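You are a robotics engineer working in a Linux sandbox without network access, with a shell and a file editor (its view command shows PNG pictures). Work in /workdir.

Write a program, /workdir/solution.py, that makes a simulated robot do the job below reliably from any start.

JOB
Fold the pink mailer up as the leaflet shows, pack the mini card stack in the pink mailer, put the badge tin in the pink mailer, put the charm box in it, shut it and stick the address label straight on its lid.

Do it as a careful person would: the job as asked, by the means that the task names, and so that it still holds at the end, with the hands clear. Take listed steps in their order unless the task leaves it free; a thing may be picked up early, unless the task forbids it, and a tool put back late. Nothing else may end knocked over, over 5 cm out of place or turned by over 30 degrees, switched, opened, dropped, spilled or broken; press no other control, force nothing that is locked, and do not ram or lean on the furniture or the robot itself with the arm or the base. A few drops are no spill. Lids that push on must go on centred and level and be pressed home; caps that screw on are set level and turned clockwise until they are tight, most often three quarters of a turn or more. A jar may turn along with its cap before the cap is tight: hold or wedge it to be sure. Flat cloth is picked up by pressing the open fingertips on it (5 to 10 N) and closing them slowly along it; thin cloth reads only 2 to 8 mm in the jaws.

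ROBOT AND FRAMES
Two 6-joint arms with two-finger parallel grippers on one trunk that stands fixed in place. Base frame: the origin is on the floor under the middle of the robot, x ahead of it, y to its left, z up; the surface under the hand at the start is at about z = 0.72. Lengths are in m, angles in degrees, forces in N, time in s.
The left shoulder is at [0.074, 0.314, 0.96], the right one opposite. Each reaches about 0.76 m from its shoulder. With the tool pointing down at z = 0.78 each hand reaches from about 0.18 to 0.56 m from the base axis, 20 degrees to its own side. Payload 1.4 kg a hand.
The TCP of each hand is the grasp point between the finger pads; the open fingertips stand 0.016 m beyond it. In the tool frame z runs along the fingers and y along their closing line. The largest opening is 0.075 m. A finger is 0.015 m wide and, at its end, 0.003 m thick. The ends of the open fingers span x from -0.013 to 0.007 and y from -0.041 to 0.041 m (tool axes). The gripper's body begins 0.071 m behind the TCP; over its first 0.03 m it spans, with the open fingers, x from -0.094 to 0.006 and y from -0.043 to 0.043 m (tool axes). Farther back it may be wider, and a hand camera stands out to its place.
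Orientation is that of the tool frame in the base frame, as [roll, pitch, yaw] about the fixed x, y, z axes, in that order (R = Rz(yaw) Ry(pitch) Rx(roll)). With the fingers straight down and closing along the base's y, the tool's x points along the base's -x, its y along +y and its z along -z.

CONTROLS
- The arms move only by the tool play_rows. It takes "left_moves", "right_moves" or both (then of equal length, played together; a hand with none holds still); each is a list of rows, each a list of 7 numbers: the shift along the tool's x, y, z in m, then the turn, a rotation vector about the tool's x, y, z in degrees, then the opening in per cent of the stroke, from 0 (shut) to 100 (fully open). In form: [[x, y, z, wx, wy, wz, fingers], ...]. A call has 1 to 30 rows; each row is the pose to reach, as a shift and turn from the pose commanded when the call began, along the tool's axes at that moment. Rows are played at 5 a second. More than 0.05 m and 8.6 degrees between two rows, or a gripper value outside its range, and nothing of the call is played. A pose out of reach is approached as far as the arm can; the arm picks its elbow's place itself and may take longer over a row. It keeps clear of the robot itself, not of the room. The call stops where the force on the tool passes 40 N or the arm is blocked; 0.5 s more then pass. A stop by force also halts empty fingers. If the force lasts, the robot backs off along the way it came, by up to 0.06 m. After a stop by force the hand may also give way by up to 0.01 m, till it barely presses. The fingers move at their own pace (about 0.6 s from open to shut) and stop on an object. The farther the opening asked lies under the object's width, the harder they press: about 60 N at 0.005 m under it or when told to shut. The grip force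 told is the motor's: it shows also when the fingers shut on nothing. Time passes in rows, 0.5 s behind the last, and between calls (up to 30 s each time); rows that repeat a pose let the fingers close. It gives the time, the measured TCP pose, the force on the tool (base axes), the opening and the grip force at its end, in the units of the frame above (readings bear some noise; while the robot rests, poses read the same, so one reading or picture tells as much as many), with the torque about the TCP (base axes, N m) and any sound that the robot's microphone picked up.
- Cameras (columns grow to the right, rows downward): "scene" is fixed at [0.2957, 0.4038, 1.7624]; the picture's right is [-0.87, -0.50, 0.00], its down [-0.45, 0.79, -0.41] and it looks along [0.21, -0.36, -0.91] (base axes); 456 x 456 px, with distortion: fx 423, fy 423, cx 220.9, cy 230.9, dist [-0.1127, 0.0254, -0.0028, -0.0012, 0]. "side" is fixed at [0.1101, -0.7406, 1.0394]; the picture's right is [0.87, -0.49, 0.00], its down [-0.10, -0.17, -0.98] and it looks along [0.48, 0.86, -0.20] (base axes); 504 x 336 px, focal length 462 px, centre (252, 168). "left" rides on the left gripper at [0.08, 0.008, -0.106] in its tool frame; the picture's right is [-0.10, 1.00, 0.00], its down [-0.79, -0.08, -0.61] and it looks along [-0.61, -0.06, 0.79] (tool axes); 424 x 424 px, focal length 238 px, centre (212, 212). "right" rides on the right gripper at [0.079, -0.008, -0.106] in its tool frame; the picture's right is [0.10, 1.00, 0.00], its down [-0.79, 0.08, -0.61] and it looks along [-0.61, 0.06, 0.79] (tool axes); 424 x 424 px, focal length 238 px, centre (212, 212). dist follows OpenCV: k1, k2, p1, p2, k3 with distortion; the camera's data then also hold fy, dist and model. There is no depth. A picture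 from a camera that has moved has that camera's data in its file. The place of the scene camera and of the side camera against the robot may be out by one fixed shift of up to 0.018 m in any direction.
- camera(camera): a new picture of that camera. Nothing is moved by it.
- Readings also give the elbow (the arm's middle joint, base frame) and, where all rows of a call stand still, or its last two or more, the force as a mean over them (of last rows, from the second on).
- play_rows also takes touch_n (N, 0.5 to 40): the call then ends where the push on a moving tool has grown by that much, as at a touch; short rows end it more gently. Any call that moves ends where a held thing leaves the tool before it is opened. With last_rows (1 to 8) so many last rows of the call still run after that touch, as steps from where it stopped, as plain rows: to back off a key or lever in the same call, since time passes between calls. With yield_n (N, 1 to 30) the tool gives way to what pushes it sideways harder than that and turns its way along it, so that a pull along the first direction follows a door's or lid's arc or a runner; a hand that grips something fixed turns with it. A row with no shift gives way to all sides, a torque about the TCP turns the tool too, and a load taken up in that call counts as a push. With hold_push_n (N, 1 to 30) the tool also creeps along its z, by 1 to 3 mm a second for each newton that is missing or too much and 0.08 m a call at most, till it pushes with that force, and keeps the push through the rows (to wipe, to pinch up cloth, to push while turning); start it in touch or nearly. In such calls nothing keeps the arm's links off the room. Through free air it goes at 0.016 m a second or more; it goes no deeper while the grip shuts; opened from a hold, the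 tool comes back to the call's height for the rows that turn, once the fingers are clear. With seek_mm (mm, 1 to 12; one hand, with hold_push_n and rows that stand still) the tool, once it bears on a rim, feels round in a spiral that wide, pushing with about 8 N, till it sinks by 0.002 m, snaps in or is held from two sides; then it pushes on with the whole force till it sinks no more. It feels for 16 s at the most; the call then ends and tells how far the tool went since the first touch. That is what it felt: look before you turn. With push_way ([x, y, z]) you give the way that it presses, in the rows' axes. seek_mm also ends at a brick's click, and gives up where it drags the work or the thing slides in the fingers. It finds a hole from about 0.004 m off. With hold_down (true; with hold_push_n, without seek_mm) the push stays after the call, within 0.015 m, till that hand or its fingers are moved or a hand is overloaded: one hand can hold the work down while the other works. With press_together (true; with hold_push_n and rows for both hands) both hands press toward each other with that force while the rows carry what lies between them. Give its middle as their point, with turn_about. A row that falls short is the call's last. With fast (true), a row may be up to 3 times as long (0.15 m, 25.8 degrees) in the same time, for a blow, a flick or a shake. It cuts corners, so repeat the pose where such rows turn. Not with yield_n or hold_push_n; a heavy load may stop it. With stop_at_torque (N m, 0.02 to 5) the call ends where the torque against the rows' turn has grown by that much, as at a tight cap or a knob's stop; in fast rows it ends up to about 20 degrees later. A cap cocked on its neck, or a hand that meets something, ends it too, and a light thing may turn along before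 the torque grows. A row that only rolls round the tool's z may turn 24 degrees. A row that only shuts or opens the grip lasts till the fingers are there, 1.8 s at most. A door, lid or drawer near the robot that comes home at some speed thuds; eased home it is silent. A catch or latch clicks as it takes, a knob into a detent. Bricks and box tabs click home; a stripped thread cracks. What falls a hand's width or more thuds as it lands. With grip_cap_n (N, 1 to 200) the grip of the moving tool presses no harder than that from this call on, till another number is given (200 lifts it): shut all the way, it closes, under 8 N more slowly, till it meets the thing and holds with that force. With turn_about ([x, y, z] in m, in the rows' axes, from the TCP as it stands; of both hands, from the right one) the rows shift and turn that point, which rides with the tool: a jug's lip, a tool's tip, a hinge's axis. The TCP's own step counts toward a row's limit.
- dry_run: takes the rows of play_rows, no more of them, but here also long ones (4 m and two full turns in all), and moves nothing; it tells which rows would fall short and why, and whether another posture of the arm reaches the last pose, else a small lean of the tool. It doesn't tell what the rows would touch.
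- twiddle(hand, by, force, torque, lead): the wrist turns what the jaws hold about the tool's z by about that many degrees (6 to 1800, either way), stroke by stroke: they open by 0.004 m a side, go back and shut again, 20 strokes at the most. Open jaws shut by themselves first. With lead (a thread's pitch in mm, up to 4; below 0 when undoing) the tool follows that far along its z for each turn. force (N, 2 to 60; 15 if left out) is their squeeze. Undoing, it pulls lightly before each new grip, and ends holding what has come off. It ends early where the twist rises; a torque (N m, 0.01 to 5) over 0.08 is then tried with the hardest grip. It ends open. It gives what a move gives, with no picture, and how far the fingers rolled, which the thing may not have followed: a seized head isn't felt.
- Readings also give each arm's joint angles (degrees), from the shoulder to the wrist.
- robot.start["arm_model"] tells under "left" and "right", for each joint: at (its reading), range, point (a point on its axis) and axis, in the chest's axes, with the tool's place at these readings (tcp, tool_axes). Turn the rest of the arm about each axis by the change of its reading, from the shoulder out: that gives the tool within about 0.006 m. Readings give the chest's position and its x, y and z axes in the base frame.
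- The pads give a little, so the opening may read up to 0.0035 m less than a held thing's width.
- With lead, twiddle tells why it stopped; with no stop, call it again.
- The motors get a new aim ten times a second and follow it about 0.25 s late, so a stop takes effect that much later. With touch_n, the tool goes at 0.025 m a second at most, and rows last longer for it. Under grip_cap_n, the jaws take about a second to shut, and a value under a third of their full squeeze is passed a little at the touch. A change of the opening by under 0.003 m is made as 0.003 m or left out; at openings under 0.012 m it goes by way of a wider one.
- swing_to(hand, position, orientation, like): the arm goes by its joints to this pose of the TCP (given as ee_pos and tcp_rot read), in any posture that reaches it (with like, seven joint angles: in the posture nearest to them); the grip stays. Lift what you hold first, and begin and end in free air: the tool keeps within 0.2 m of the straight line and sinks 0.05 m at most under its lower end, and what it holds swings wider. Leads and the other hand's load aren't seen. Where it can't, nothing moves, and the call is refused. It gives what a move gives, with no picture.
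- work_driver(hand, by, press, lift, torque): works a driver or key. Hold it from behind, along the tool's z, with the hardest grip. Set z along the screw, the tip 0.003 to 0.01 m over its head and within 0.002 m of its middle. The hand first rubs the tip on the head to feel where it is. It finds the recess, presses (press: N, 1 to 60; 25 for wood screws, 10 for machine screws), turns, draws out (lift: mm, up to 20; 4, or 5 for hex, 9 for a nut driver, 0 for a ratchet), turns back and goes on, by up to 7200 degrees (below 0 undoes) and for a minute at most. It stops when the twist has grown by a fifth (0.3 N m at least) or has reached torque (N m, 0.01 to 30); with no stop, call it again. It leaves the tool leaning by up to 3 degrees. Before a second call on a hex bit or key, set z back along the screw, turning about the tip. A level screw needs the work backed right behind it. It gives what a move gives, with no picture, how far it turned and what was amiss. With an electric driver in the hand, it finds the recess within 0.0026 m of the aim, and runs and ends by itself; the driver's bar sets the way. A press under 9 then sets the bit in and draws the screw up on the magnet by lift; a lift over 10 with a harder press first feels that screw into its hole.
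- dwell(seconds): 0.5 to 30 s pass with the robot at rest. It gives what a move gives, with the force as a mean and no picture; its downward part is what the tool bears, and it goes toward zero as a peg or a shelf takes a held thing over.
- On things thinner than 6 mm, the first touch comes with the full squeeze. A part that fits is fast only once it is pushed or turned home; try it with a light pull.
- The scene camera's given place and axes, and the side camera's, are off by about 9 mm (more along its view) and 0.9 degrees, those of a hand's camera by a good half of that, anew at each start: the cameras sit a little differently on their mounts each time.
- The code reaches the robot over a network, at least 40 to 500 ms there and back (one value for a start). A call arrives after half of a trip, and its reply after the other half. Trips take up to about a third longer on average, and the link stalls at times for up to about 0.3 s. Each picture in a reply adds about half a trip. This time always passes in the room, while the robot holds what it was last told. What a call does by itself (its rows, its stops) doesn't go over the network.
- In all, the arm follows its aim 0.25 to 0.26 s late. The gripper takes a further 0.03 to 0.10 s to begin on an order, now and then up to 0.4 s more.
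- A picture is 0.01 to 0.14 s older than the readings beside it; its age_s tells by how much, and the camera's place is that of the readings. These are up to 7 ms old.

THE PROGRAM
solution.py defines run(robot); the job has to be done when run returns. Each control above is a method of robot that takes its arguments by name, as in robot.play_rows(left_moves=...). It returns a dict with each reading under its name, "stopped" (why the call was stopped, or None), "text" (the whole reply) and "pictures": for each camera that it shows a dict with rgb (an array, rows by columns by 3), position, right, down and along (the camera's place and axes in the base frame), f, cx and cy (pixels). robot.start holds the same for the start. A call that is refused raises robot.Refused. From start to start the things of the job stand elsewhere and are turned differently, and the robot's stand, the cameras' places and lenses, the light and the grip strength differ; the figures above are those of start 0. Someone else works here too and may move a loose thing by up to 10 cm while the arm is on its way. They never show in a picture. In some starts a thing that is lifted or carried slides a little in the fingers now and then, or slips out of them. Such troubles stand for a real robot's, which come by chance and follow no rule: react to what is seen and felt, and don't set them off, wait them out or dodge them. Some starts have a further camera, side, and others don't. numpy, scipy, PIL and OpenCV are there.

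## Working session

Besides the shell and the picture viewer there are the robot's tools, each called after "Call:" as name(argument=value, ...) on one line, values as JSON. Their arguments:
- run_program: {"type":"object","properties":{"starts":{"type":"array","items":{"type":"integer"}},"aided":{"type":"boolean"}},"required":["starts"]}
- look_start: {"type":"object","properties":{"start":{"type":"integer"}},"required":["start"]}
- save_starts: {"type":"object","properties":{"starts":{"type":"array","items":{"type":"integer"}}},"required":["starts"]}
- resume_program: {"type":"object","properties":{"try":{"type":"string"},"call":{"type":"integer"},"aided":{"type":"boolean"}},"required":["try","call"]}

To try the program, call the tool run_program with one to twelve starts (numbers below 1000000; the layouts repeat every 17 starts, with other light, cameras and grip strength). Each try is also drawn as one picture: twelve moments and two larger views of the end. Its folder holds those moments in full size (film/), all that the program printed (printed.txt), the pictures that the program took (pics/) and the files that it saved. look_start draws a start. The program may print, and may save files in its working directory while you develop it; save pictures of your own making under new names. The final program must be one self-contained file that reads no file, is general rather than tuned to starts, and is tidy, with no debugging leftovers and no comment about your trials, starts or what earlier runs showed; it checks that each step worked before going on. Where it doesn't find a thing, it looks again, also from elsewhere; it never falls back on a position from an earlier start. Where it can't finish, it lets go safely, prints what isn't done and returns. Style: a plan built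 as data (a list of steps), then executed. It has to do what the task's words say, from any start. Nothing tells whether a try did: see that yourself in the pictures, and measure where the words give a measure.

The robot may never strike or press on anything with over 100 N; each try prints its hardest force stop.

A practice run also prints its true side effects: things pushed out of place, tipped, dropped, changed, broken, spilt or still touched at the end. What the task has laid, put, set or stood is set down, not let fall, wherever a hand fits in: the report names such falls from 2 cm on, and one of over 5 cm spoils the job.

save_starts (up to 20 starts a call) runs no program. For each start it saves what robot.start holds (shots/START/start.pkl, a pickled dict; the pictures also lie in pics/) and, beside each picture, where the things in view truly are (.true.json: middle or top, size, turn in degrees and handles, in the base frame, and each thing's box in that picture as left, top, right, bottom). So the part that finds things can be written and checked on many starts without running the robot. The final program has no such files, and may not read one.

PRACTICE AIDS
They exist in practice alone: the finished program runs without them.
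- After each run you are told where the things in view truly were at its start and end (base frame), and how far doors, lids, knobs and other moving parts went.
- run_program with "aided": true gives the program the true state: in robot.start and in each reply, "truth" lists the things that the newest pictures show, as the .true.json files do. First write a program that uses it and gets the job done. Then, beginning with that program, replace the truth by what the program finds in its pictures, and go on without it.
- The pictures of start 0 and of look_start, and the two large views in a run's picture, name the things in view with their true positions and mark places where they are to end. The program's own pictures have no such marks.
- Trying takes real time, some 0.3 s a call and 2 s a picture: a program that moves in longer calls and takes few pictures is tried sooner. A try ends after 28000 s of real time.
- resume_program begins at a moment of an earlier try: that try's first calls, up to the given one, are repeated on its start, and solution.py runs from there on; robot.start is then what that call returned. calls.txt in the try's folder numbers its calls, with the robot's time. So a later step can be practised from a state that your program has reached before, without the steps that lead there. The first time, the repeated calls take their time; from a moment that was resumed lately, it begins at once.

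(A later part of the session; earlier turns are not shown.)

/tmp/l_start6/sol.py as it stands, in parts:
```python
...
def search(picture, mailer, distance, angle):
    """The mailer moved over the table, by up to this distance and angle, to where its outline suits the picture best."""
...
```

```bash
cd /workdir; sed -n 290,312p src/f_fold.py; cat src/g_pack.py src/h_label.py
```

```text
        if least < EASY:
            break
    cell.mailer = mailer
    if best is not None:
        slide(cell, best)
        work = easiest(planner, sides)
    if work is None:
        raise Trouble("the arms cannot get at the work")
    return work


def eased(cell, work, hinge, seconds):
    """Keep a panel at the end of its way for a while; gives the stages that let it spring back, and where it will rest."""
    cell.wait(seconds)
    rest = settled(work[-1].mailer.angles[hinge], seconds + 2)
    back = [(stage, stage.mailer.angles[hinge]) for stage in work[-2::-1] if stage.mailer.angles[hinge] > rest - 14]
    return [stage._replace(force=stage.force * np.clip((angle - rest) / (angle - settled(angle)), 0, 1)) for stage, angle in back], rest


def prying(mailer, panel, alongs, pin, rock=32, dip=2):
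    """Stages in which one finger pins the card behind a crease while the other grips the panel's edge and takes it up."""
    reach, start = PANELS[panel].outline[:, 0].max(), mailer.angles[panel]
    hinge = mailer.folded({panel: 0}).frames()[panel]
# ---------------------------------------------------------------- packing

SLACK = 7.0


def carrying(cell, side, *legs):
    """Work of several legs, with free travel between them, in which a hand keeps the same grip on a thing."""
    legs = [[stage._replace(other=ALONE) for stage in leg] for leg in legs]
    cost = sum(cell.rate_alike(side, leg)[1] for leg in legs)
    if not np.isfinite(cost).any():
        raise Trouble(f"no clear way for the {SIDE[side]} hand")
    return Work(cost.min(), side, [[pick(stage, cost.argmin()) for stage in leg] for leg in legs], None, cell.mailer)


def in_mailer(cell, point):
    return (np.abs(apply(inv(cell.mailer.pose), point)[:2]) < (HALF_DEPTH, WING_HINGE)).all()


def pile(cell):
    """The pose of an item set on what lies in the middle of the mailer already, in the mailer's frame."""
    tops = [pose[2, 3] + MAT_TOP + ITEM_HEIGHT for pose in cell.packed.values() if np.linalg.norm(pose[:2, 3]) < 60]
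    return flat_pose(7, 0, 90, max(tops + [CARD]) - MAT_TOP)


def fetching(cell, name, lengthwise):
    """Stages that take an item by two sides, and stages that set it on the pile in the mailer, leaning away from the lid."""
    width, disc = THINGS[name].size[0 if lengthwise else 1], not THINGS[name].ranges[2]
    yaw, nod, cant, fin = grid(range(90 * lengthwise, 360, 30 if disc else 180), range(0, 64, 7), range(-12, 13, 3), (90, -90))
    opening, cost = min(width + 20, OPEN), ((nod - 14) / 14) ** 2 + (cant / 2.5) ** 2 + 8 * lengthwise
    take = skimming(turn(0, cant) @ attitude(0, 0, nod), (MAT_TOP + 3) * UP, 0, opening)
    take = cell.places[name] @ turn(2, yaw) @ shift(z=-0.4 * np.abs(cant)) @ take
    lay = skimming(turn(1, -7) @ attitude(fin, fin, np.minimum(nod, 42)), (MAT_TOP + 5) * UP, 0, width)
    lay = cell.mailer.pose @ shift(*pile(cell)[:3, 3]) @ lay
    over = shift(z=WALL_HEIGHT + 22 - MAT_TOP - pile(cell)[2, 3] + np.maximum(nod - 42, 0)) @ shift(*-6 * cell.mailer.pose[:3, 0]) @ lay
    yielding = cell.mailer.folded({"front wall": 84, "lid": min(cell.mailer.angles["lid"], 0) - 5, "tuck flap": min(cell.mailer.angles["tuck flap"], 0) - 10})
    return ([Stage(shift(z=height) @ take @ shift(z=-back), opening, cell.mailer, (name, "mat"), cost)
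             for height, back in ((15, 40), (0, 0), (12, 0), (30, 55))],
            [Stage(poses, width + SLACK, yielding, ("front wall", "back wall", "lid", "base"))
             for poses in (shift(*-25 * cell.mailer.pose[:3, 0] + 10 * UP) @ over, over, lay)])


def plan_packing(cell, side, name):
    length, width = THINGS[name].size[:2]
    work = easiest(lambda lengthwise: carrying(cell, side, *fetching(cell, name, lengthwise)), (False, True)[:1 + (width < length < OPEN - 10)])
    if work is None:
        raise Trouble(f"the {SIDE[side]} hand cannot get at the {name}")
    return work


def spot(cell, side, name):
    """Find a thing anew: with a hand's camera or, failing that, with the scene camera and the arms out of the way."""
    picture = photograph(cell, side)
    pose = locate(picture, THINGS[name], cell.places[name], (120, 120, THINGS[name].ranges[2]))
    cell.found(picture, name, pose)
    if pose is not None:
        return note_place(cell, name, pose)
    for hand in SIDE:
        cell.park(hand)
    if survey(cell, photograph(cell), [name]):
        raise Trouble(f"the {name} is not seen")
    cell.travel(side, cell.arms[side].target)


def approach(cell, side, name):
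    """Bring a hand over an item, going by its own camera; gives the stages that take it and those that lay it down."""
    for _ in range(4):
        expected, (take, lay) = cell.places[name], plan_packing(cell, side, name).stages
        cell.travel(side, take[0].poses, take[0].opening)
        spot(cell, side, name)
        if remoteness(expected, cell.places[name]) < 25 and np.allclose(cell.arms[side].target, take[0].poses, atol=3):
            return [stage._replace(poses=cell.places[name] @ inv(expected) @ stage.poses) for stage in take], lay
    raise Trouble(f"the {name} does not stay where it was seen")


def pack(cell, name):
    side = arranged(cell, lambda side: plan_packing(cell, side, name), (LEFT, RIGHT)).side
    cell.park(-side)
    take, lay = approach(cell, side, name)
    arm, planned = cell.arms[side], lay[0].mailer

    def check_grip():
        if abs(arm.width + SLACK - lay[0].opening) > 6:
            raise Trouble(f"the {name} is not in the fingers")

    rows = cell.track(side, [Way(shift(z=8) @ take[1].poses @ shift(z=-16))], 10)
    cell.play({side: rows + cell.track(side, ways_of(take[1:2]), 4, rows)})
    cell.trace("at", side, SIDE[side])
    cell.move(side, Way(None, 0), rest=6, grip_cap_n=18)
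    cell.trace("grip", side, SIDE[side])
    check_grip()
    cell.move(side, *[Way(stage.poses) for stage in take[2:]], pace=12)
    cell.blocks.pop(name)
    arm.burden = np.r_[FINGERTIP - (0, 0, 6), THINGS[name].size[0] / 2]
    cell.travel(side, lay[0].poses, pace=9)
    check_grip()
    look(cell, side)
    lay = following(cell, lay, planned)
    rows = cell.track(side, [Way(lay[1].poses), Way(shift(z=12) @ lay[2].poses)], 8)
    cell.play({side: rows + cell.track(side, [Way(lay[2].poses)], 4, rows)})
    cell.trace("down", side, SIDE[side])
    check_grip()
    cell.move(side, Way(None, lay[0].opening), rest=2, grip_cap_n=200)
    arm.burden = EMPTY
    cell.follow(side, lay[1::-1], pace=10)
    cell.move(side, Way(None, OPEN))
    picture = photograph(cell, side)
    pose = locate(picture, THINGS[name], cell.mailer.pose @ pile(cell), (50, 70, THINGS[name].ranges[2]))
    cell.found(picture, name, pose)
    if pose is None or not in_mailer(cell, pose[:3, 3]):
        raise Trouble(f"the {name} is not seen in the mailer")
    cell.packed[name] = inv(cell.mailer.pose) @ pose


# ---------------------------------------------------------------- shutting

def gripping_lid(mailer, side):
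    """A stage in which the fingers reach down over the tuck flap and grip the lid."""
    along, tilt, flip = grid(side * vec(0, 25, 50), range(-24, 25, 8), (1, -1))
    return Stage(gripping(mailer.frames()["lid"], LID_DEPTH - 9, along, tilt, flip), 40, mailer, ("lid", "tuck flap"),
                 (tilt / 16) ** 2 + (along / 25) ** 2, FREE, ALONE)


def gripping_front(mailer, side):
    """A stage in which the fingers grip the front wall near one end and press the mailer down by it."""
    along, tilt, flip = grid(-side * vec(25, 40, 55), range(-60, 61, 10), (1, -1))
    return Stage(gripping(mailer.folded({"front wall": 90}).frames()["front wall"], 44, along, tilt, flip), 34, mailer, ("front wall",),
                 (tilt / 40) ** 2 + (along / 40) ** 2, wrench(-6 * UP), ALONE)


def follow_braced(cell, side, stages, pace, backed=None):
    """Follow stages while the other hand, which grips the work or stands behind it, pushes back as hard."""
    arm, other = cell.arms[side], cell.arms[-side]
    rows = cell.track(side, ways_of(stages), pace)
    levers = apply(arm.true_links(np.array([joints for joints, _, _ in rows]))[-1], FINGERTIP) - apply(other.target, FINGERTIP)
    back = cell.mailer.pose[:3, 0]
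    cell.play({side: rows, -side: [(other.aim, other.grip, wrench(-force[:3], lever) if backed is None else wrench(-back * max(force[:3] @ back, 0)))
                                   for (_, _, force), lever in zip(rows, levers)]})


def fold_wing(cell, side, top=172, seconds=10):
    wing = f"{SIDE[side]} lid wing"
    work = begin(cell, arranged(cell, lambda side: plan_work(cell, side, turning_in(cell.mailer, side, wing, (38, -side * 52), top), 2,
                                                             gripping_lid(cell.mailer, -side)), [side]))
    cell.follow(side, work[:2], pace=9)
    cell.trace("in", side, SIDE[side])
    follow_braced(cell, side, work[2:] + [work[-1]._replace(force=1.3 * work[-1].force)], 9)
    back, rest = eased(cell, work, wing, seconds)
    cell.trace("held", side, "scene")
    follow_braced(cell, side, back, 12)
    cell.mailer = cell.mailer.folded({wing: rest})
    lift_off(cell, side)
    lift_off(cell, -side, 40, 85)
    look(cell, None, [span(wing, 50, 130)])


def creasing(mailer, side, top):
    """Stages in which the fingers grip the tuck flap from its side and turn it down, leaning the lid back."""
    flap = "tuck flap"
    out, tilt, flip = grid((24, 34), range(20, 111, 10), (1, -1))

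    def stage(angle, opening=0.0):
        state = mailer.folded({flap: angle, "lid": mailer.angles["lid"] - 22 * angle / top})
        return Stage(gripping(state.frames()[flap], out, side * 58, side * tilt, flip), opening, state, (flap, f"{SIDE[side]} lid wing"),
                     ((tilt - 60) / 40) ** 2)

    around = stage(mailer.angles[flap], 34)
    return [around._replace(poses=around.poses @ shift(z=-55)), around] + [stage(angle) for angle in np.linspace(mailer.angles[flap], top, 9)]


def crease_tuck(cell, top=108, seconds=3):
    planned = arranged(cell, lambda side: plan_work(cell, side, creasing(cell.mailer, side, top), 10, gripping_front(cell.mailer, -side)), (RIGHT, LEFT))
    side, work = planned.side, begin(cell, planned)
    cell.follow(side, work[:2], pace=7)
    cell.trace("at", side, SIDE[side])
    cell.move(side, Way(None, 0), rest=1, grip_cap_n=200)
    cell.follow(side, work[2:], pace=9)
    cell.trace("turn", side, "scene")
    back, rest = eased(cell, work[2:], "tuck flap", seconds)
    cell.follow(side, back[:-1], pace=12)
    cell.mailer = cell.mailer.folded({"tuck flap": rest})
    lift_off(cell, side, 34)
    lift_off(cell, -side, 34)
    look(cell, None, [span("tuck flap", 20, 90)])


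def shutting(mailer, side):
    """Stages that pinch the tuck flap toward the lid, swing both down until the flap is behind the front wall, and press the lid home."""
    flap, upright, nods = "tuck flap", 90 - mailer.angles["back wall"], range(-45, 46, 5)
    ajar, bent, along = mailer.angles["lid"] - upright, mailer.angles[flap], side * 10

    def pinch(lid, tuck, slack):
        lid, tuck, out = max(lid, ajar + 3), max(tuck, bent + 2), 37
        state, lean = mailer.folded({"lid": lid + upright, flap: tuck}), max(lid + tuck / 2 - 95, 0)
        frames, point = state.frames(), state.point(flap, out, along, -CARD / 2)
        width = (apply(inv(frames["lid"]), point)[2] + CARD / 2) / cos(lid - lean)
        stage = straddling(state, point, 180, -lean, min(width + slack, OPEN), (flap, "lid", "front wall"), nods)
        across = resistance(flap, tuck, bent) / out
        lengthwise = (resistance("lid", lid + upright, ajar + upright) - across * (out + LID_DEPTH * cos(tuck))) / LID_DEPTH / sin(tuck)
        return stage._replace(force=wrench(frames[flap][:3, :3] @ vec(lengthwise, 0, across)))

    def press(lid, tuck, lean, opening, force):
        state = mailer.folded({"lid": lid + upright, flap: tuck})
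        stage = straddling(state, state.point("lid", LID_DEPTH - 36, along, -CARD / 2), 180, -lean, opening, (flap, "lid", "front wall"), nods, -1)
        return stage._replace(force=wrench(force * state.frames()["lid"][:3, 2]))

    stages = [pinch(*values) for values in ((0, 0, OPEN), (22, bent + 9, OPEN), (39, 77, OPEN), (45, 94, 25), (46, 114, 12), (52, 116, 4), (58, 116, 0), (66, 112, 0))]
    stages += [press(*values) for values in ((74, 100, 20, 45, 2), (80, 95, 12, 56, 2.5), (86, 92, 6, 70, 3), (91, 90, 5, OPEN, 4), (92, 90, 5, OPEN, 8))]
    return [Stage(shift(z=height) @ stages[0].poses, OPEN, mailer, (flap,)) for height in (45, 12)] + stages


def backing(mailer, side):
    """A stage in which the shut fingers stand behind the middle of the back wall."""
    return pushing(mailer, side, "back wall", (46, side * 8), mailer.angles["back wall"])._replace(other=ALONE)


def shut_lid(cell):
    planned = arranged(cell, lambda side: plan_work(cell, side, shutting(cell.mailer, side), 14, backing(cell.mailer, -side)), (RIGHT, LEFT))
    side, work = planned.side, begin(cell, planned)
    for a, b in ((0, 3), (3, 5), (5, 7), (7, 9), (9, 12), (12, 15)):
        follow_braced(cell, side, work[a:b], 7, vec(1, 1, 0))
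        cell.trace("shut", side, "scene")
        cell.trace("back", -side)
    cell.wait(2)
    cell.mailer = work[-1].mailer
    lift_off(cell, -side)
    lift_off(cell, side)
    look(cell, side, [[{"lid": 90, "tuck flap": 90}] + [{"lid": lid, "tuck flap": tuck} for lid in range(36, 90, 4) for tuck in range(40, 111, 10)]])
# ---------------------------------------------------------------- labelling

LABEL = "address label"
LABEL_GRIP = shift(14 - LABEL_LENGTH / 2)
BARE_LABEL = Thing([Face(("white", "paper"), *rim(oblong(LABEL_LENGTH, LABEL_WIDTH), 0))], (0, 0, 0), 0, None)


def examine(cell, side, name, distance=200):
    """Bring a hand's camera over a thing and find its place there."""
    for _ in range(3):
        expected, centre = cell.places[name], apply(cell.places[name], vec(0, 0, THINGS[name].size[2]))
        attitudes = ATTITUDES[(ATTITUDES[:, 2, :3] @ LINE_OF_SIGHT) < -cos(40)]
        view = viewing(cell, side, centre, (distance, distance + 40), attitudes, 30 * (1 + attitudes[:, 2, :3] @ LINE_OF_SIGHT))
        cell.travel(side, view, OPEN)
        spot(cell, side, name)
        if remoteness(expected, cell.places[name]) < 45 and np.allclose(cell.arms[side].target, view, atol=3):
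            return
    raise Trouble(f"the {name} does not stay where it was seen")


def label_place(mailer):
    """Where the leaflet shows the label on the lid."""
    return mailer.frames()["lid"] @ shift(HALF_DEPTH, -19, -CARD / 2) @ turn(1, 180)


def labelling(cell):
    """Stages that take the label by the end that stands out from the feeder and draw it off, and stages that lay it on the lid."""
    yaw, pitch, fin = grid(range(-40, 41, 10), range(25, 56, 5), (90, -90))
    grips = LABEL_GRIP @ turn(2, yaw) @ attitude(fin, 0, 90 - pitch) @ shift(*-FINGERTIP)
    cost, label = (yaw / 8) ** 2 + ((pitch - 30) / 8) ** 2, cell.places[LABEL] @ shift(z=FEEDER_TOP)
    lid = label_place(cell.mailer)
    return ([Stage(label @ motion @ grips @ shift(z=-back), opening, cell.mailer, touches, cost)
             for motion, back, opening, touches in ((shift(z=5), 45, 36, ()), (shift(), 0, 36, (LABEL,)), (shift(), 0, 0, (LABEL,)),
                                                    (shift(-10, 0, 12), 0, 0, (LABEL,)), (shift(-15, 0, 70), 0, 0, ()))],
            [Stage(lid @ motion @ grips, opening, cell.mailer, ("lid",))
             for motion, opening in ((shift(-3, 0, 75), 0), (shift(-3, 0, 4), 0), (shift(-3, 0, 7), 8), (shift(-20, 0, 7), 8), (shift(-24, 0, 45), 8))])


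def dabbing(mailer, spots, force):
    """A stage in which the shut fingers press on the label at one of some spots, given in its frame."""
    attitudes = flat_pose(0, 0, heading_of(mailer.pose), 0) @ ATTITUDES[-ATTITUDES[:, 2, 2] > cos(50)]
    down = np.concatenate([skimming(attitudes, apply(label_place(mailer), vec(*spot, 0))) for spot in spots])
    return Stage(down, 0, mailer, ("lid",), 8 * (1 + down[:, 2, 2]), wrench(-force * UP), ALONE)


def plan_labelling(cell, side):
    work = carrying(cell, side, *labelling(cell))
    pin = holding(cell, -side, dabbing(cell.mailer, [(24, 0)], 4), work.stages[1])
    return work._replace(effort=work.effort + cell.effort, pin=pin)


def lay_label(cell):
    side = arranged(cell, lambda side: plan_labelling(cell, side), (RIGHT, LEFT)).side
    arm = cell.arms[side]
    cell.park(-side)
    examine(cell, side, LABEL)
    work = plan_labelling(cell, side)
    take, lay = work.stages
    cell.travel(side, take[0].poses, take[0].opening)
    cell.follow(side, take[1:2], pace=6)
    cell.move(side, Way(None, 0), rest=3, grip_cap_n=10)
    cell.follow(side, take[3:4], pace=3)
    cell.follow(side, take[4:], pace=8)
    cell.trace("peeled", side, "scene")
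    gripped = inv(take[2].poses) @ cell.places[LABEL] @ shift(z=FEEDER_TOP) @ LABEL_GRIP
    pitch = np.degrees(np.arcsin(abs(gripped[2, 2])))
    nominal = gripped @ turn(1, pitch + 4) @ inv(LABEL_GRIP)
    arm.burden = np.r_[nominal[:3, 3], 44]
    cell.travel(side, lay[0].poses, pace=8)
    arm.burden = EMPTY
    cell.travel(-side, standoff(work.pin), 0)
    picture = look(cell, -side)
    *lay, pin = following(cell, lay + [work.pin], work.mailer)
    if not cell.mock:
        held = locate(picture, BARE_LABEL, arm.pose @ nominal, (25, 25, 30))
        say("   label in hand", picture.rating, held is not None and six_of(inv(arm.pose @ nominal) @ held))
        if held is None:
            raise Trouble("the label is not in the fingers")
        lay = [stage._replace(poses=stage.poses @ nominal @ inv(held) @ arm.pose) for stage in lay]
    cell.move(side, Way(shift(z=50) @ lay[1].poses), pace=8)
    cell.follow(side, lay[1:2], pace=4)
    cell.trace("laid", side, SIDE[-side])
    rows = cell.track(-side, [Way(shift(z=8) @ pin.poses)], 12)
    cell.play({-side: rows + cell.track(-side, [Way(pin.poses), Way(None, None, pin.force)], 4, rows)})
    cell.trace("pinned", -side, SIDE[-side])
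    cell.follow(side, lay[2:3], rest=2, grip_cap_n=200)
    cell.follow(side, lay[3:], pace=5)
    cell.trace("let go", side, SIDE[-side])
    lift_off(cell, -side)


def dabbing_all(mailer):
    dabs = [dabbing(mailer, [spot], 4) for spot in ((0, 0), (-28, 0), (-28, 18), (28, 18), (28, -18), (-28, -18))]
    return [dabs[0]._replace(poses=shift(z=50) @ dabs[0].poses, force=FREE)] + [
        dab._replace(poses=shift(z=height) @ dab.poses, force=share * dab.force) for dab in dabs for height, share in ((14, 0), (4, 0), (0, 1), (14, 0))]


def press_label(cell):
    planned = arranged(cell, lambda side: plan_work(cell, side, dabbing_all(cell.mailer), 24), (LEFT, RIGHT))
    side, work = planned.side, begin(cell, planned)
    cell.follow(side, work, pace=6)
    lift_off(cell, side)
    for hand in SIDE:
        cell.park(hand)
    picture = look(cell)
    if not cell.mock:
        pose = locate(picture, BARE_LABEL, label_place(cell.mailer), (30, 30, 30))
        say("   label on lid", picture.rating, pose is not None and six_of(inv(label_place(cell.mailer)) @ pose))
```

```bash
cd /workdir; cat src/x_dev.py src/y1.py; cat dev/roll.sh; cat dev/t1.py; cat dev/m.sh dev/bx.sh
```

```text
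# ---- development only
import os, pickle, sys, time
np.set_printoptions(precision=1, suppress=True, linewidth=200)
OUT=open('out.txt','w')
def say(*a): print(*a,file=OUT); OUT.flush()
START=int(os.getcwd().split('start')[-1]) if 'start' in os.getcwd() else 0
CAL={6:{LEFT:[.2,.3,.3,2.9,-.1,1.8,17.6,2.9,-5,-.3,-.9,-.1],RIGHT:[-.9,.2,0,.9,-2,-2.8,3.9,2.9,-3.4,.1,-.8,-.2]}}
short=lambda n:''.join(w[0] for w in n.split())
LONG={short(n):n for n in PANELS}
def ang(**a): return {LONG[k]:v for k,v in a.items()}
KEEP=None
class Dev(Cell):
    told=0; n=0; t=0; G=np.eye(4); step=None
    def __init__(s,robot):
        s.mock=type(robot).__name__=='Sim'; s.truth={}
        if s.mock: globals().update(JOINT_SAG=np.zeros(6),JOINT_PLAY=np.zeros(6))
        if robot.start['time_s']>1 and not s.mock:
            import glob
            for f in sorted(glob.glob(f'/workdir/runs/*_start{START}/ck_*.pkl'),reverse=True):
                d=pickle.load(open(f,'rb'))
                if abs(d['t']-robot.start['time_s'])<.01: break
            else: raise SystemExit('no checkpoint')
            blank=pickle.load(open(f'/workdir/shots/{START%17}/start.pkl','rb')); Cell.__init__(s,type('R',(),{'start':blank})); s.robot=robot
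            arms=d.pop('arms'); m=d.pop('mailer'); s.blocks={k:Block(*v) for k,v in d.pop('blocks').items()}; s.__dict__.update(d); s.mailer=Mailer(*m); say('resumed',f,s.step)
            for k in SIDE: s.arms[k].__dict__.update(arms[k])
        else: Cell.__init__(s,robot)
        s.note(robot.start)
    def checkpoint(s,step):
        s.step=step
        if s.mock: return
        s.wait(.5); d={k:v for k,v in s.__dict__.items() if k not in('robot',)}
        d.update(arms={k:a.__dict__ for k,a in s.arms.items()},mailer=(s.mailer.pose,s.mailer.angles),blocks={k:(b.pose,b.size) for k,b in s.blocks.items()})
        pickle.dump(d,open(f'ck_{s.n:04d}.pkl','wb')); say(f'CHECKPOINT #{s.n} t{s.t:.0f} {step}')
    def looked(s,p,m,a,doubts):
        t=s.true_mailer(); d=six_of(inv(t.pose)@m.pose)
        say(f'   look #{s.n} {len(a)} {a.mean() if len(a) else 0:.2f} d{d} moved{six_of(inv(s.mailer.pose)@m.pose)[[0,1,5]]} ±{doubts["pose"]:.1f} '+' '.join(f"{short(n)}={m.angles[n]:.0f}±{v:.0f}({t.angles[n]:.0f})" for n,v in doubts.items() if n!='pose' and(v>1.5 or abs(m.angles[n]-t.angles[n])>2 or abs(m.angles[n]-s.mailer.angles[n])>2)))
        im=p.rgb.copy(); im[p.hidden>0]=im[p.hidden>0]*.8+(0,0,30); im=cv2.resize(im.astype('uint8'),None,fx=1.5,fy=1.5,interpolation=cv2.INTER_CUBIC)[...,::-1].copy()
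        e=visible_edges(p,m); o,c=edge_offsets(p,e,3)
        for q,oo,cc in zip(e.pixels,o,c): cv2.circle(im,tuple(int(v) for v in ((q+.5)*1.5-.5)*8),9,(0,160,0) if cc>.4 and abs(oo)<1.5 else (0,255,255) if cc>.4 else (0,0,255),-1,cv2.LINE_AA,3)
        cv2.imwrite(f'look_{s.n:04d}.jpg',im); pickle.dump(dict(rgb=p.rgb.astype('uint8'),hidden=np.packbits(p.hidden>0),pose=p.pose,focal=p.focal,centre=p.centre,distortion=p.distortion,guess=(s.mailer.pose,s.mailer.angles),found=(m.pose,m.angles),true=(t.pose,t.angles)),open(f'look_{s.n:04d}.pkl','wb'))
    def note(s,r):
        s.fresh=set()
        for t in r.get('truth') or []: n=t['name'].replace('pink mailer ',''); s.truth[n]=t; s.fresh.add(n)
        s.t=r.get('time_s',s.t)
    def call(s,c,**k):
        r=Cell.call(s,c,**k); s.n+=1; s.note(r)
        if TEXT: say('TEXT',s.n,[k for k in r if not k.startswith(('left_','right_'))],[l for l in r['text'].split('\n') if not l.startswith(('left_','right_','chest','time_s'))])
        if r.get('sound'): say('   SOUND #%d'%s.n,r['sound'])
        if r.get('stopped') or any('out of reach' in k for k in r): say('   STOP #%d'%s.n,r.get('stopped'),[r[k] for k in r if 'out of reach' in k])
        return r
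    def true_mailer(s):
        m=s.truth['pink mailer']; return Mailer(s.G@flat_pose(1000*m['centre'][0],1000*m['centre'][1],m['yaw']+90),{n:t['now'] for n,t in s.truth.items() if n in PANELS})
    def cheat(s,*cams):
        for c in cams: s.call('camera',camera=c)
        s.mailer=s.true_mailer()
    def show(s,tag,side=None,cam=None,pt=FINGERTIP):
        if cam: s.call('camera',camera=cam)
        m=s.truth['pink mailer']; o=f'#{s.n} t{s.t:.0f} {tag}'
        if side:
            a=s.arms[side]; B=inv(s.mailer.pose); o+=f' tip{apply(B@a.pose,pt)} err{apply(B@a.pose,pt)-apply(B@a.target,pt)} F{B[:3,:3]@a.load} w{a.width:.1f} lag {np.linalg.norm(six_of(inv(a.reading)@a.command).reshape(2,3),axis=1).round()}'
        say(o,'|',np.array(m['centre'])*1000,round(m['yaw']+90,1),m['tilt'],' '.join(f"{short(n)}{'' if n in s.fresh else '~'}={t['now']:.{0 if abs(t['now'])>9 else 1}f}" for n,t in s.truth.items() if 'now' in t and abs(t['now'])>.45))
    def thread(s,side,stages,alike=0): return s.planned(Cell.thread,side,stages,alike)
    def route(s,side,goal,opening):
        t=time.time(); r=Cell.route(s,side,goal,opening)
        if VERBOSE and time.time()-t>1.5: say(f'   route {SIDE[side]} {time.time()-t:.1f}s',len(r))
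        return r
    def planned(s,f,side,stages,*a):
        t=time.time()
        try: r=f(s,side,stages,*a)
        except Trouble:
            say('   NO WAY',SIDE[side],np.r_[s.mailer.pose[:2,3],heading_of(s.mailer.pose)].round())
            for j,st in enumerate(stages if VERBOSE>1 and not s.told else []):
                s.told=1
                q,room=s.arms[side].solve(st.poses); k=(room>1)&np.isfinite(st.cost)
                if not k.any(): say('    ',j,'unreachable',room.max().round(1)); continue
                M=s.margins(side,q[k],pick(st,k)); w=np.min(list(M.values()),0); i=w.argmax(); say('    ',j,'reach',k.sum(),'free',(w>-12).sum(),{n:round(v[i]) for n,v in M.items() if v[i]<0})
            raise
        if VERBOSE:
            w={}; rooms=[]; A=[]
            for j,st in enumerate(picks(stages,r)):
                q,room=s.arms[side].solve(st.poses); rooms.append(room)
                for n,v in s.margins(side,q,st).items():
                    if v<w.get(n,(-1,))[0]: w[n]=(round(float(v)),j)
                R=(inv(flat_pose(0,0,heading_of(s.mailer.pose)))@st.poses)[:3,:3] if s.mailer else st.poses; tw,ln=atan(R[1,2],R[0,2]),np.degrees(np.arccos(np.clip(-R[2,2],-1,1))); U=inv(attitude(0,tw,ln))[:3,:3]@R
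                a=f'{wrap(-atan(U[1,0],U[0,0])):.0f}/{tw:.0f}/{ln:.0f}'
                if VERBOSE>2: say('     ',j,q.round(0),room.round(0),a)
                if not A or A[-1]!=a: A.append(a)
            say(f'   {f.__name__} {SIDE[side]} {time.time()-t:.1f}s room {min(rooms):.0f} effort {s.effort:.0f}',w,' '.join(A if VERBOSE>1 else A[:1]+A[1:][-1:]))
        return r
    def observe(s,tag='',*a,**k):
        if not s.mock: s.call('camera',camera='scene')
        guess=s.mailer; true=s.true_mailer()
        s.mailer=Mailer(true.pose,{**(guess.angles if guess else {}),**{n:a for n,a in true.angles.items() if n in s.fresh}}); s.show(tag)
    def trace(s,tag,side=None,cam=None,pt=FINGERTIP):
        if VERBOSE: s.show(tag,side,None if s.mock else cam,pt)
    def begin(s):
        if s.step: return
        s.cheat()
        for k in SIDE: s.park(k)
        if s.mock:
            for n,(P,) in pickle.load(open('/workdir/dev/places.pkl','rb'))[s.robot.layout].items(): note_place(s,n,P)
            if not CALIBRATE: return
        def surv():
            p=photograph(s)
            for n in THINGS:
                miss=survey(s,p,[n]); t=s.truth.get(n); P=s.places.get(n)
                say('   ',n,round(p.rating,2),miss or np.r_[P[:2,3],heading_of(P)],t and not miss and np.r_[(inv(s.G)@P)[:2,3]-1000*np.array(t['centre'][:2]),wrap(heading_of(P)-t['yaw']-90*(n=='address label'),180)])
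        if not s.mock: surv()
        calibrate(s); s.G=s.mailer.pose@inv(s.true_mailer().pose)
        if not s.mock: surv()
        say('L',s.arms[LEFT].errors,'\nR',s.arms[RIGHT].errors,'\nG',six_of(inv(s.true_mailer().pose)@s.G@s.true_mailer().pose)); s.checkpoint('calibrated')
real_look=look
def look(c,side=None,choices=(),moved=14.0):
    if c.mock and not CALIBRATE: c.cheat(); return None
    try: d=real_look(c,side,choices,moved)
    except Trouble:
        if not RESCUE: raise
        say('   LOOK FAILED'); d=photograph(c,side)
    if RESCUE:
        t=c.true_mailer(); e=six_of(inv(t.pose)@c.mailer.pose); bad={n:a for n,a in t.angles.items() if n in c.fresh and abs(a-c.mailer.angles[n])>8}
        if bad: say('   RESCUE',{short(n):(round(c.mailer.angles[n]),a) for n,a in bad.items()}); c.mailer=c.mailer.folded(bad)
        if np.abs(e).max()>7: say('   RESCUE',e); c.mailer=c.mailer.folded({},t.pose)
    return d
real_locate=locate
def locate(p,thing,near,ranges):
    c=CELL
    if not c.mock: return real_locate(p,thing,near,ranges)
    name=[n for n in THINGS if THINGS[n] is thing][0]; t=c.truth[name]; p.rating=1; h=heading_of(near)
    return flat_pose(1000*t['centre'][0],1000*t['centre'][1],h+wrap(t['yaw']+90*(name==LABEL)-h,180)*(ranges[2]>0),near[2,3])
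def found(s,p,name,pose):
    t=s.truth.get(name); say(f'   found #{s.n}',name,round(p.rating,2),pose is not None and t and np.r_[(inv(s.G)@pose)[:2,3]-1000*np.array(t['centre'][:2]),wrap(heading_of(inv(s.G)@pose)-t['yaw']-90*(name=='address label'),180)])
def things(s):
    B=inv(s.true_mailer().pose)@s.G
    say('   things',*[f"{short(n)}{apply(B,1000*np.array(t['centre'])).round()} {wrap(t['yaw']+heading_of(B),180):.0f}/{t['tilt']:.0f}" for n,t in s.truth.items() if n in ITEMS+(LABEL,)])
Dev.found=found; Dev.things=things
def steps(c,*todo):
    names=[' '.join([t[0].__name__]+[str(a) for a in t[1:3] if not isinstance(a,tuple)]) for t in todo]
    for n,t in list(zip(names,todo))[names.index(c.step)+1 if c.step in names else 0:]:
        for attempt in range(2):
            say('>>',n)
            try: t[0](c,*t[1:]); break
            except Trouble as e:
                say('   TROUBLE',e)
                if attempt and not GOON: raise
                for k in SIDE: c.arms[k].burden=EMPTY
                for k in SIDE:
                    with suppress(Trouble): c.arms[k].target[2,3]<930 and lift_off(c,k,min(max(c.arms[k].width+8,20),OPEN),80)
                c.observe('recovered')
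                for k in SIDE:
                    with suppress(Trouble): c.park(k)
                c.observe('recovered')
        c.show('done'); t[0] in (pack,lay_label,press_label,shut_lid) and c.things(); c.checkpoint(n)
GOON=1; RESCUE=1; VERBOSE=1; TEXT=0; CALIBRATE=0
def run(robot):
    import traceback
    global CELL
    CELL=c=Dev(robot)
    try: main(c)
    except Exception: say(''.join(traceback.format_exc().splitlines(True)[-7:]))
def place(c,k):
    c.station=(ASKEW,SQUARE)[k]; slide(c,good_places(c,c.station)[0])
def upright(c,end):
    A=c.true_mailer().angles
    if min(A[n] for s in SIDE for n in chain(s) if 'outer' in n)<80: raise SystemExit
    if end==FRONT and START%17 in (4,14): swing_front_wall(c,68,1); c.observe('probe')
    if c.mailer.angles[END[end]+' wall']<80: carry_over(c,BACK,94,1) if end==BACK else swing_front_wall(c,93,1)
def todo(kind):
    return ([(place,0),(pry,'front wall',(RIGHT,LEFT),(-50,-25,25,50),17,13,20,35),(pry,'left lid wing',(LEFT,RIGHT),(-58,),17,7,13),(raise_back_wall,LEFT,126,8 if kind else 20)]
      +([(carry_over,BACK,146,15),(swing_front_wall,100,4),(carry_over,FRONT,146,15)] if kind else [(swing_front_wall,112,20)])
      +[(fold_ear,RIGHT,FRONT),(fold_ear,RIGHT,BACK),(place,1),(fold_ear,LEFT,FRONT),(fold_ear,LEFT,BACK),
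      (pry,'left inner wall',(LEFT,),(-25,0,25),17,7,14),(roll_in,LEFT),(pry,'right inner wall',(RIGHT,),(-25,0,25),17,7,14),(roll_in,RIGHT),(upright,FRONT),(upright,BACK),
      *[(pack,n) for n in ITEMS],(fold_wing,LEFT),(fold_wing,RIGHT),(crease_tuck,),(shut_lid,),(lay_label,),(press_label,)])
def main(c):
    c.begin(); c.station=c.station if c.station is not None else ASKEW
    if c.mock and not c.step: c.robot.set(**SET); c.wait(.5); c.cheat()
    steps(c,*todo(KIND if KIND is not None else int(START%17 not in (10,12,1)))[FROM:TO])
FROM=0;TO=99;SET={};KIND=None
#!/bin/bash
# roll.sh mu "G extras" [more]
cd /workdir; W=260 dev/m.sh ${L:-6} x_dev.py y1.py film=${F:-1000} "G={'FROM':13,'TO':14,'KIND':1,'GOON':0,'SET':dict(fw=78,bw=77,llw=10,rfe=72,rbe=72,lfe=75,lbe=73,liw=24),'VERBOSE':1,$2}" "pose=(.4,-.056,6.6)" mu_table=.45 mu_finger=$1 "${@:3}" 2>&1 | grep ' roll \| pinch \| end \|TROUB\|Err\|SOUND' | python3 -c "
import sys,re
o=[]
for l in sys.stdin:
    g=lambda k:(re.search(k+r'=([-\d.]+)',l) or [0,'0'])[1]
    e=re.search(r'err\[([^\]]*)\]',l)
    o.append(f\"{g('low')}/{float(g('lwt'))+float(g('liw')):.0f}\"+(f'({max(abs(float(v)) for v in e[1].split()):.0f})' if e else '') if '|' in l else l.strip())
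print(*sys.argv[1:],' '.join(o))" "$1" "$2"
from t3 import *
G['say']=lambda *a:None
def eff(c,side):
    spots = [(x, -side * y) for x in (-20, -6, 8) for y in (28, 45)]
    try: return round(plan_work(c, side, rolling(c.mailer, side), 2, pinning_base(c.mailer, spots)).effort)
    except Trouble: return None
for l in range(int(sys.argv[2]),17,2):
    c=setup(l); P=c.mailer.pose; o=f'{l:2d} {np.r_[P[:2,3],heading_of(P)].round()} label {c.places["address label"][:2,3].round()}'
    c.mailer=Mailer(P,ang(fw=80,bw=80,llw=10,rfe=72,rbe=72,lfe=72,lbe=72,liw=22)); o+=f' L {eff(c,LEFT)}'
    m=c.mailer=c.mailer.folded(ang(lfe=90,lbe=90,low=90,lwt=90,liw=90,riw=22)); e=eff(c,RIGHT); o+=f' R {e}'
    if e is None or e>90:
        for Q in good_places(c,SQUARE)[:8]:
            c.mailer=m.folded({},Q); o+=f' {np.r_[Q[:2,3],heading_of(Q)].round().astype(int)}:{eff(c,RIGHT)}'
    print(o)
#!/bin/bash
cd /workdir; python3 dev/loc2.py "$@" 2>&1 | grep -v '^  File\|^    [a-z~^]\|^ *[~^]\|^Traceback' | sed 's/ 721.4\]/]/; s/ 0\.0 / /' | cut -c1-${W:-230}
#!/bin/bash
/workdir/dev/box.sh "$@" | sed 's/lfe=90 lbe=90 low=90 lwt=90 liw=90//; s/rfe=90 rbe=90 row=90 rwt=90 riw=90//' | awk '/NO WAY/{n++; if(n>3) next} {print}'
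```

```bash
cd /workdir; ls runs | tail -12; cat dev/p.sh; for d in runs/046_*; do s=${d##*start}; echo == $s; W=200 dev/p.sh 046 $s 'roll_in 1' 'thread\|look\|CHECK' | head -24 | sed 's/ 721.4\]/]/; s/lfe=[0-9]* //; s/rfe.*//' ; done | cut -c1-190 | head -100
```

```text
043_start32
043_start40
043_start6
044_start6
045_start15
046_start10
046_start11
046_start12
046_start15
046_start4
046_start6
046_start8
#!/bin/bash
# p.sh RUN START [from-regex] [drop-regex]
cd /workdir; echo "== $1 $2"; sed -n "/${3:->> }/,\$p" runs/$1_start$2/out.txt | grep -v "level\|NO WAY\|thread\|^  File\|^    [a-z~^]\|^ *[~^]" | grep -v "${4:-^   look}" | sed -E 's/ 72[12]\.[0-9]?\]/]/; s/ [a-z]+~?=-?(0\.[0-9]|1\.[0-9])\b//g; s/ [a-z]+~=[-0-9.]+//g; s/ lag \[[^]]*\]//; s/ +/ /g; s/\[ /[/g; s/stopped in row/row/; s/\(the readings.*//' | cut -c1-${W:-170}
== 10
== 046 10
>> roll_in 1
#387 t732 in tip[-17.9 223.9 14.3] err[-1.6 -0.4 -0.9] F[-0.6 0.2 3. ] w0.0 | [386. 38.] 9.0 0 fw=52 
#389 t734 roll tip[-19.3 211.6 13.7] err[-3. 3.3 -1.4] F[1.2 5.6 -0.1] w0.0 | [386. 38.] 9.0 0 fw=52 
#391 t736 roll tip[-6.7 204.4 21.4] err[-16.5 8.3 -6.5] F[-6.3 5.5 5.3] w0.0 | [390. 37.] 6.0 0 fw=52 
#393 t738 roll tip[-26.5 165.9 24.6] err[-1.3 0.4 -4. ] F[0.9 2.2 -0.6] w0.0 | [392. 34.] 5.0 0 fw=52 
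#395 t740 roll tip[8.7 148. 13.3] err[-1.2 4.1 -5.8] F[-1.4 1.4 2.7] w0.0 | [392. 34.] 5.0 0 fw=52 
#397 t742 roll tip[-8.1 132.1 34.9] err[8. 4.6 -3.9] F[2.8 2.1 -2.8] w0.0 | [392. 34.] 5.0 0 fw=52 
#399 t744 roll tip[-15.3 111.8 48.1] err[0.8 3.1 -3.6] F[-0.6 2.7 -2.9] w0.0 | [392. 34.] 5.0 0 fw=52 
#401 t746 roll tip[-17.5 91.8 52.8] err[-1.3 2. -2.8] F[-3.9 2.7 1.2] w0.0 | [392. 34.] 5.0 0 fw=52 
#403 t748 roll tip[-15.9 86.1 84.5] err[0.2 3.9 -4. ] F[0. 0.8 -1.6] w0.0 | [392. 34.] 5.0 0 fw=52 
#405 t750 roll tip[-18.6 74.7 85.7] err[-2.5 3.2 -2.6] F[-3.1 2.4 0.4] w0.0 | [393. 34.] 5.0 0 fw=52 
#407 t751 roll tip[-17.7 73.8 78.8] err[-1.6 4. -0.6] F[-1.9 2.7 0.3] w0.0 | [393. 34.] 5.0 0 fw=52 
#409 t753 roll tip[-17.6 87.4 78.2] err[-1.4 2.6 -1.7] F[3.6 -1.3 0.4] w30.4 | [393. 34.] 5.0 0 fw=52 
#411 t754 roll tip[-17.1 101.5 77.1] err[-0.9 0.2 -1.2] F[2.3 -1.7 -0.5] w63.1 | [393. 34.] 5.0 0 fw=52 
#413 t756 roll tip[-17.2 99.6 62.4] err[-1.1 1.1 -0.4] F[1.5 -0.1 1.1] w66.2 | [393. 34.] 5.0 0 fw=52 
#415 t758 roll tip[-19.3 80.8 59.1] err[-3.2 4.8 0.9] F[-1.2 2.7 2.2] w43.1 | [393. 34.] 5.0 0 fw=52 
#417 t760 roll tip[-19. 69.4 59.3] err[-2.8 -5.2 15.9] F[-0.5 2.1 9.2] w34.1 | [393. 34.] 5.0 0 fw=52 
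#419 t762 roll tip[-17.5 66.9 53.6] err[-1.3 -15.5 21.1] F[-2.2 0.9 9.4] w14.3 | [393. 34.] 5.0 0 fw=50 
#421 t764 pinch tip[-16.5 61. 54.2] err[-0.1 -21.7 21.7] F[-1.3 -0.4 9.9] w0.0 | [393. 34.] 5.0 0 fw=50 
#422 t764 pinch tip[-16.5 61. 54.2] err[-0.1 -21.7 21.7] F[-1.3 -0.4 9.9] w0.0 | [393. 34.] 5.0 0 fw=50 
#424 t766 pinch tip[-16.5 60.9 54.1] err[0.1 -22.1 21.5] F[-1.3 -0.4 9.7] w0.0 | [393. 34.] 5.0 0 fw=50 
#425 t766 pinch tip[-16.5 60.9 54.1] err[0.1 -22.1 21.5] F[-1.3 -0.4 9.7] w0.0 | [393. 34.] 5.0 0 fw=50 
#427 t769 pinch tip[-16.6 60.6 53.8] err[0.3 -22.6 21.2] F[-1.6 0.2 10. ] w0.0 | [393. 34.] 5.0 0 fw=49 
== 11
== 046 11
== 12
== 046 12
== 15
== 046 15
== 4
== 046 4
== 6
== 046 6
== 8
== 046 8
>> roll_in 1
#397 t805 in tip[-17.8 231.1 8.3] err[-1.6 1.6 -0. ] F[-0.5 2.3 1.9] w0.0 | [364. -190. ] 5.0 0 fw=68 
#399 t806 roll tip[-18.4 215.1 7.7] err[-2.2 1.7 -0.6] F[-1.3 1.7 1.9] w0.0 | [364. -190. ] 5.0 0 fw=68 
#401 t808 roll tip[5.2 199.7 24.1] err[-4.6 3.6 -3.8] F[-1.8 0.8 3.4] w0.0 | [364. -190. ] 5.0 0 fw=68 
#403 t811 roll tip[-24.2 169.6 25.8] err[0.9 2.7 -1.8] F[0.9 1.1 0. ] w0.0 | [364. -190. ] 5.0 0 fw=68 
#405 t813 roll tip[4.5 152.4 13.1] err[-5.3 8.4 -6. ] F[-2.5 4.8 2.2] w0.0 | [365. -191. ] 5.0 0 fw=68 
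#407 t815 roll tip[-9.5 131.7 35. ] err[6.6 4.1 -3.7] F[3. -0.4 -3.2] w0.0 | [365. -191. ] 5.0 0 fw=68 
#409 t816 roll tip[-14.9 115.1 47. ] err[1.2 6.4 -4.5] F[-0. 1.9 -2.3] w0.0 | [365. -191. ] 5.0 0 fw=68 
#411 t818 roll tip[-16. 95.6 52.7] err[0.2 5.2 -2.8] F[0.7 2.1 -1.3] w0.0 | [365. -191. ] 5.0 0 fw=68 
#413 t820 roll tip[-16.5 89.8 83.7] err[-0.4 5.9 -5.9] F[-0.5 0.8 -2.5] w0.0 | [365. -191. ] 5.0 0 fw=68 
#415 t821 roll tip[-16.6 80.2 86.9] err[-0.5 7.1 -3.6] F[-1.7 5.4 0.7] w0.0 | [365. -191. ] 5.0 0 fw=68 
#417 t822 roll tip[-16.1 77.9 79.5] err[-0. 8.1 0.3] F[-1.9 6.1 2.9] w0.0 | [365. -191. ] 5.0 0 fw=68 
#419 t823 roll tip[-15.1 89.9 81.3] err[1. 5.1 1.5] F[-0.8 1.2 1.2] w30.2 | [365. -191. ] 5.0 0 fw=68 
#421 t825 roll tip[-15. 103.5 80.6] err[1.1 2.3 2.5] F[1.2 -3.6 1.1] w63.0 | [365. -191. ] 5.0 0 fw=67 
#423 t827 roll tip[-14.8 101.6 63.6] err[1.2 3. 1. ] F[-1.2 1.7 3.6] w66.0 | [365. -191. ] 5.0 0 fw=67 
#425 t828 roll tip[-16. 82.3 60.4] err[0.1 6.2 2.4] F[1.8 0.6 4.5] w43.0 | [365. -191. ] 5.0 0 fw=66 
#427 t830 roll tip[-15.8 74.3 63.3] err[0.3 -0.2 20. ] F[-2.3 6.6 7.4] w34.0 | [365. -191. ] 5.0 0 fw=62 
#429 t832 roll tip[-14.2 64.2 61.8] err[1.9 -18.3 29.3] F[-2.5 2.1 8.3] w14.0 | [365. -191. ] 5.0 0 fw=60 
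#431 t834 pinch tip[-13.5 60.7 62.3] err[2.7 -22. 30. ] F[-1.8 0.6 8.2] w0.0 | [365. -191. ] 5.0 0 fw=57 
#432 t834 pinch tip[-13.5 60.7 62.3] err[2.7 -22. 30. ] F[-1.8 0.6 8.2] w0.0 | [365. -191. ] 5.0 0 fw=57 
#434 t836 pinch tip[-13.3 60.2 62.2] err[3. -22.7 29.9] F[-2.1 1.4 8. ] w0.0 | [365. -191. ] 5.0 0 fw=56 
#435 t836 pinch tip[-13.3 60.2 62.2] err[3. -22.7 29.9] F[-2.1 1.4 8. ] w0.0 | [365. -191. ] 5.0 0 fw=56 
#437 t838 pinch tip[-13.2 60.1 61.9] err[3.2 -23. 29.7] F[-2. 1.1 7.6] w0.0 | [365. -191. ] 5.0 0 fw=55 
```

```bash
cd /workdir; for s in 8 10; do sed -n '/roll_in 1/,$p' runs/046_start$s/out.txt | grep '^#' | python3 -c "
import sys,re
o=[]
for l in sys.stdin:
    g=lambda k:(re.search(k+r'~?=([-\d.]+)',l) or [0,'0'])[1]
    o.append(f\"{l.split()[0]}:{g('low')}/{g('lwt')}/{g('liw')} e{g('lfe')},{g('lbe')}\")
print(' | '.join(o))"; done; for s in 4 6 11 12 15; do tail -n 3 runs/046_start$s/out.txt | cut -c1-200; done
```

```text
#397:0/0/22 e96,92 | #399:0/0/22 e96,92 | #401:3.6/3.7/29 e96,92 | #403:11/8.1/39 e96,92 | #405:15/4.9/30 e96,92 | #407:41/1.5/22 e96,92 | #409:63/1.1/22 e96,92 | #411:86/1.1/22 e96,92 | #413:88/1.2/22 e96,92 | #415:93/3.6/26 e96,95 | #417:96/4.6/27 e107,105 | #419:98/5.9/31 e116,110 | #421:99/6.2/32 e117,111 | #423:99/6.5/32 e117,111 | #425:107/11/33 e149,141 | #427:111/31/38 e153,148 | #429:112/43/37 e152,148 | #431:114/42/24 e152,149 | #432:114/42/24 e152,149 | #434:114/41/24 e152,149 | #435:114/41/24 e152,149 | #437:114/40/24 e152,149 | #438:114/40/24 e152,149 | #440:117/48/25 e156,155 | #445:91/25/24 e96,92 | #455:91/25/24 e96,92 | #457:91/25/24 e96,92 | #467:91/25/24 e96,92 | #469:91/25/24 e96,92 | #479:91/25/24 e96,92 | #481:91/25/24 e96,92 | #491:91/25/24 e96,92 | #493:91/25/24 e96,92 | #503:91/25/24 e96,92 | #505:91/25/24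 e96,92 | #515:91/25/24 e96,92 | #517:91/25/24 e96,92 | #528:91/25/24 e96,92 | #531:91/25/24 e96,92 | #540:91/25/24 e96,92 | #542:91/25/24 e96,92 | #552:91/25/24 e96,92 | #554:91/25/24 e96,92 | #565:91/25/24 e96,92 | #567:91/25/24 e96,92 | #573:91/25/24 e96,92 | #584:60/22/23 e95,91 | #586:60/22/23 e95,91 | #588:60/22/23 e95,91 | #590:60/22/23 e95,91 | #592:60/22/23 e95,91 | #594:60/22/23 e95,91 | #596:60/22/23 e95,91 | #598:60/22/23 e95,91 | #600:60/22/23 e95,91 | #602:60/22/23 e95,91 | #604:60/22/23 e95,91 | #606:60/22/23 e95,91 | #608:60/22/23 e95,91 | #610:60/22/23 e95,91 | #612:60/22/23 e95,91 | #614:60/22/23 e95,91 | #616:60/22/23 e95,91 | #618:60/22/23 e95,91 | #619:60/22/23 e95,91 | #621:60/22/23 e95,91 | #622:60/22/23 e95,91 | #624:60/22/23 e95,91 | #625:60/22/23 e95,91 | #627:60/22/23 e95,91 | #632:60/22/23 e95,91
#387:0/0/21 e99,98 | #389:0/0/22 e99,98 | #391:0/1.5/28 e99,98 | #393:10/6.6/32 e99,98 | #395:13/6.3/31 e99,98 | #397:37/3.4/21 e99,98 | #399:61/2.2/21 e99,98 | #401:84/2.1/21 e99,98 | #403:85/2.0/21 e99,98 | #405:92/2.8/23 e99,98 | #407:95/4.4/26 e99,99 | #409:98/4.4/27 e103,104 | #411:100/4.6/27 e105,107 | #413:100/4.4/26 e105,107 | #415:107/5.3/25 e125,130 | #417:118/11/25 e155,157 | #419:117/1.9/23 e155,155 | #421:117/1.9/23 e154,152 | #422:117/1.9/23 e154,152 | #424:117/1.9/23 e154,152 | #425:117/1.9/23 e154,152 | #427:118/1.8/23 e154,153 | #428:118/1.8/23 e154,153 | #430:120/1.8/23 e155,155 | #435:69/1.9/23 e99,98 | #445:69/1.9/23 e99,98 | #447:69/1.9/23 e99,98 | #457:69/1.9/23 e99,98 | #459:69/1.9/23 e99,98 | #469:69/1.9/23 e99,98 | #471:69/1.9/23 e99,98 | #477:69/1.9/23 e99,98 | #483:69/1.9/23 e99,98 | #486:67/1.9/22 e99,98
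    raise Trouble(f"a move ended early ({reply['stopped']})")
<run_path>.Trouble: a move ended early (stopped in row 7 (right hand): the arm was blocked (hand on something outside); the commanded pose is now the measured one)

    raise Trouble("the arms cannot get at the work")
<run_path>.Trouble: the arms cannot get at the work

    raise Trouble("the arms cannot get at the work")
<run_path>.Trouble: the arms cannot get at the work

    raise Trouble("the arms cannot get at the work")
<run_path>.Trouble: the arms cannot get at the work

    raise Trouble("the arms cannot get at the work")
<run_path>.Trouble: the arms cannot get at the work
```

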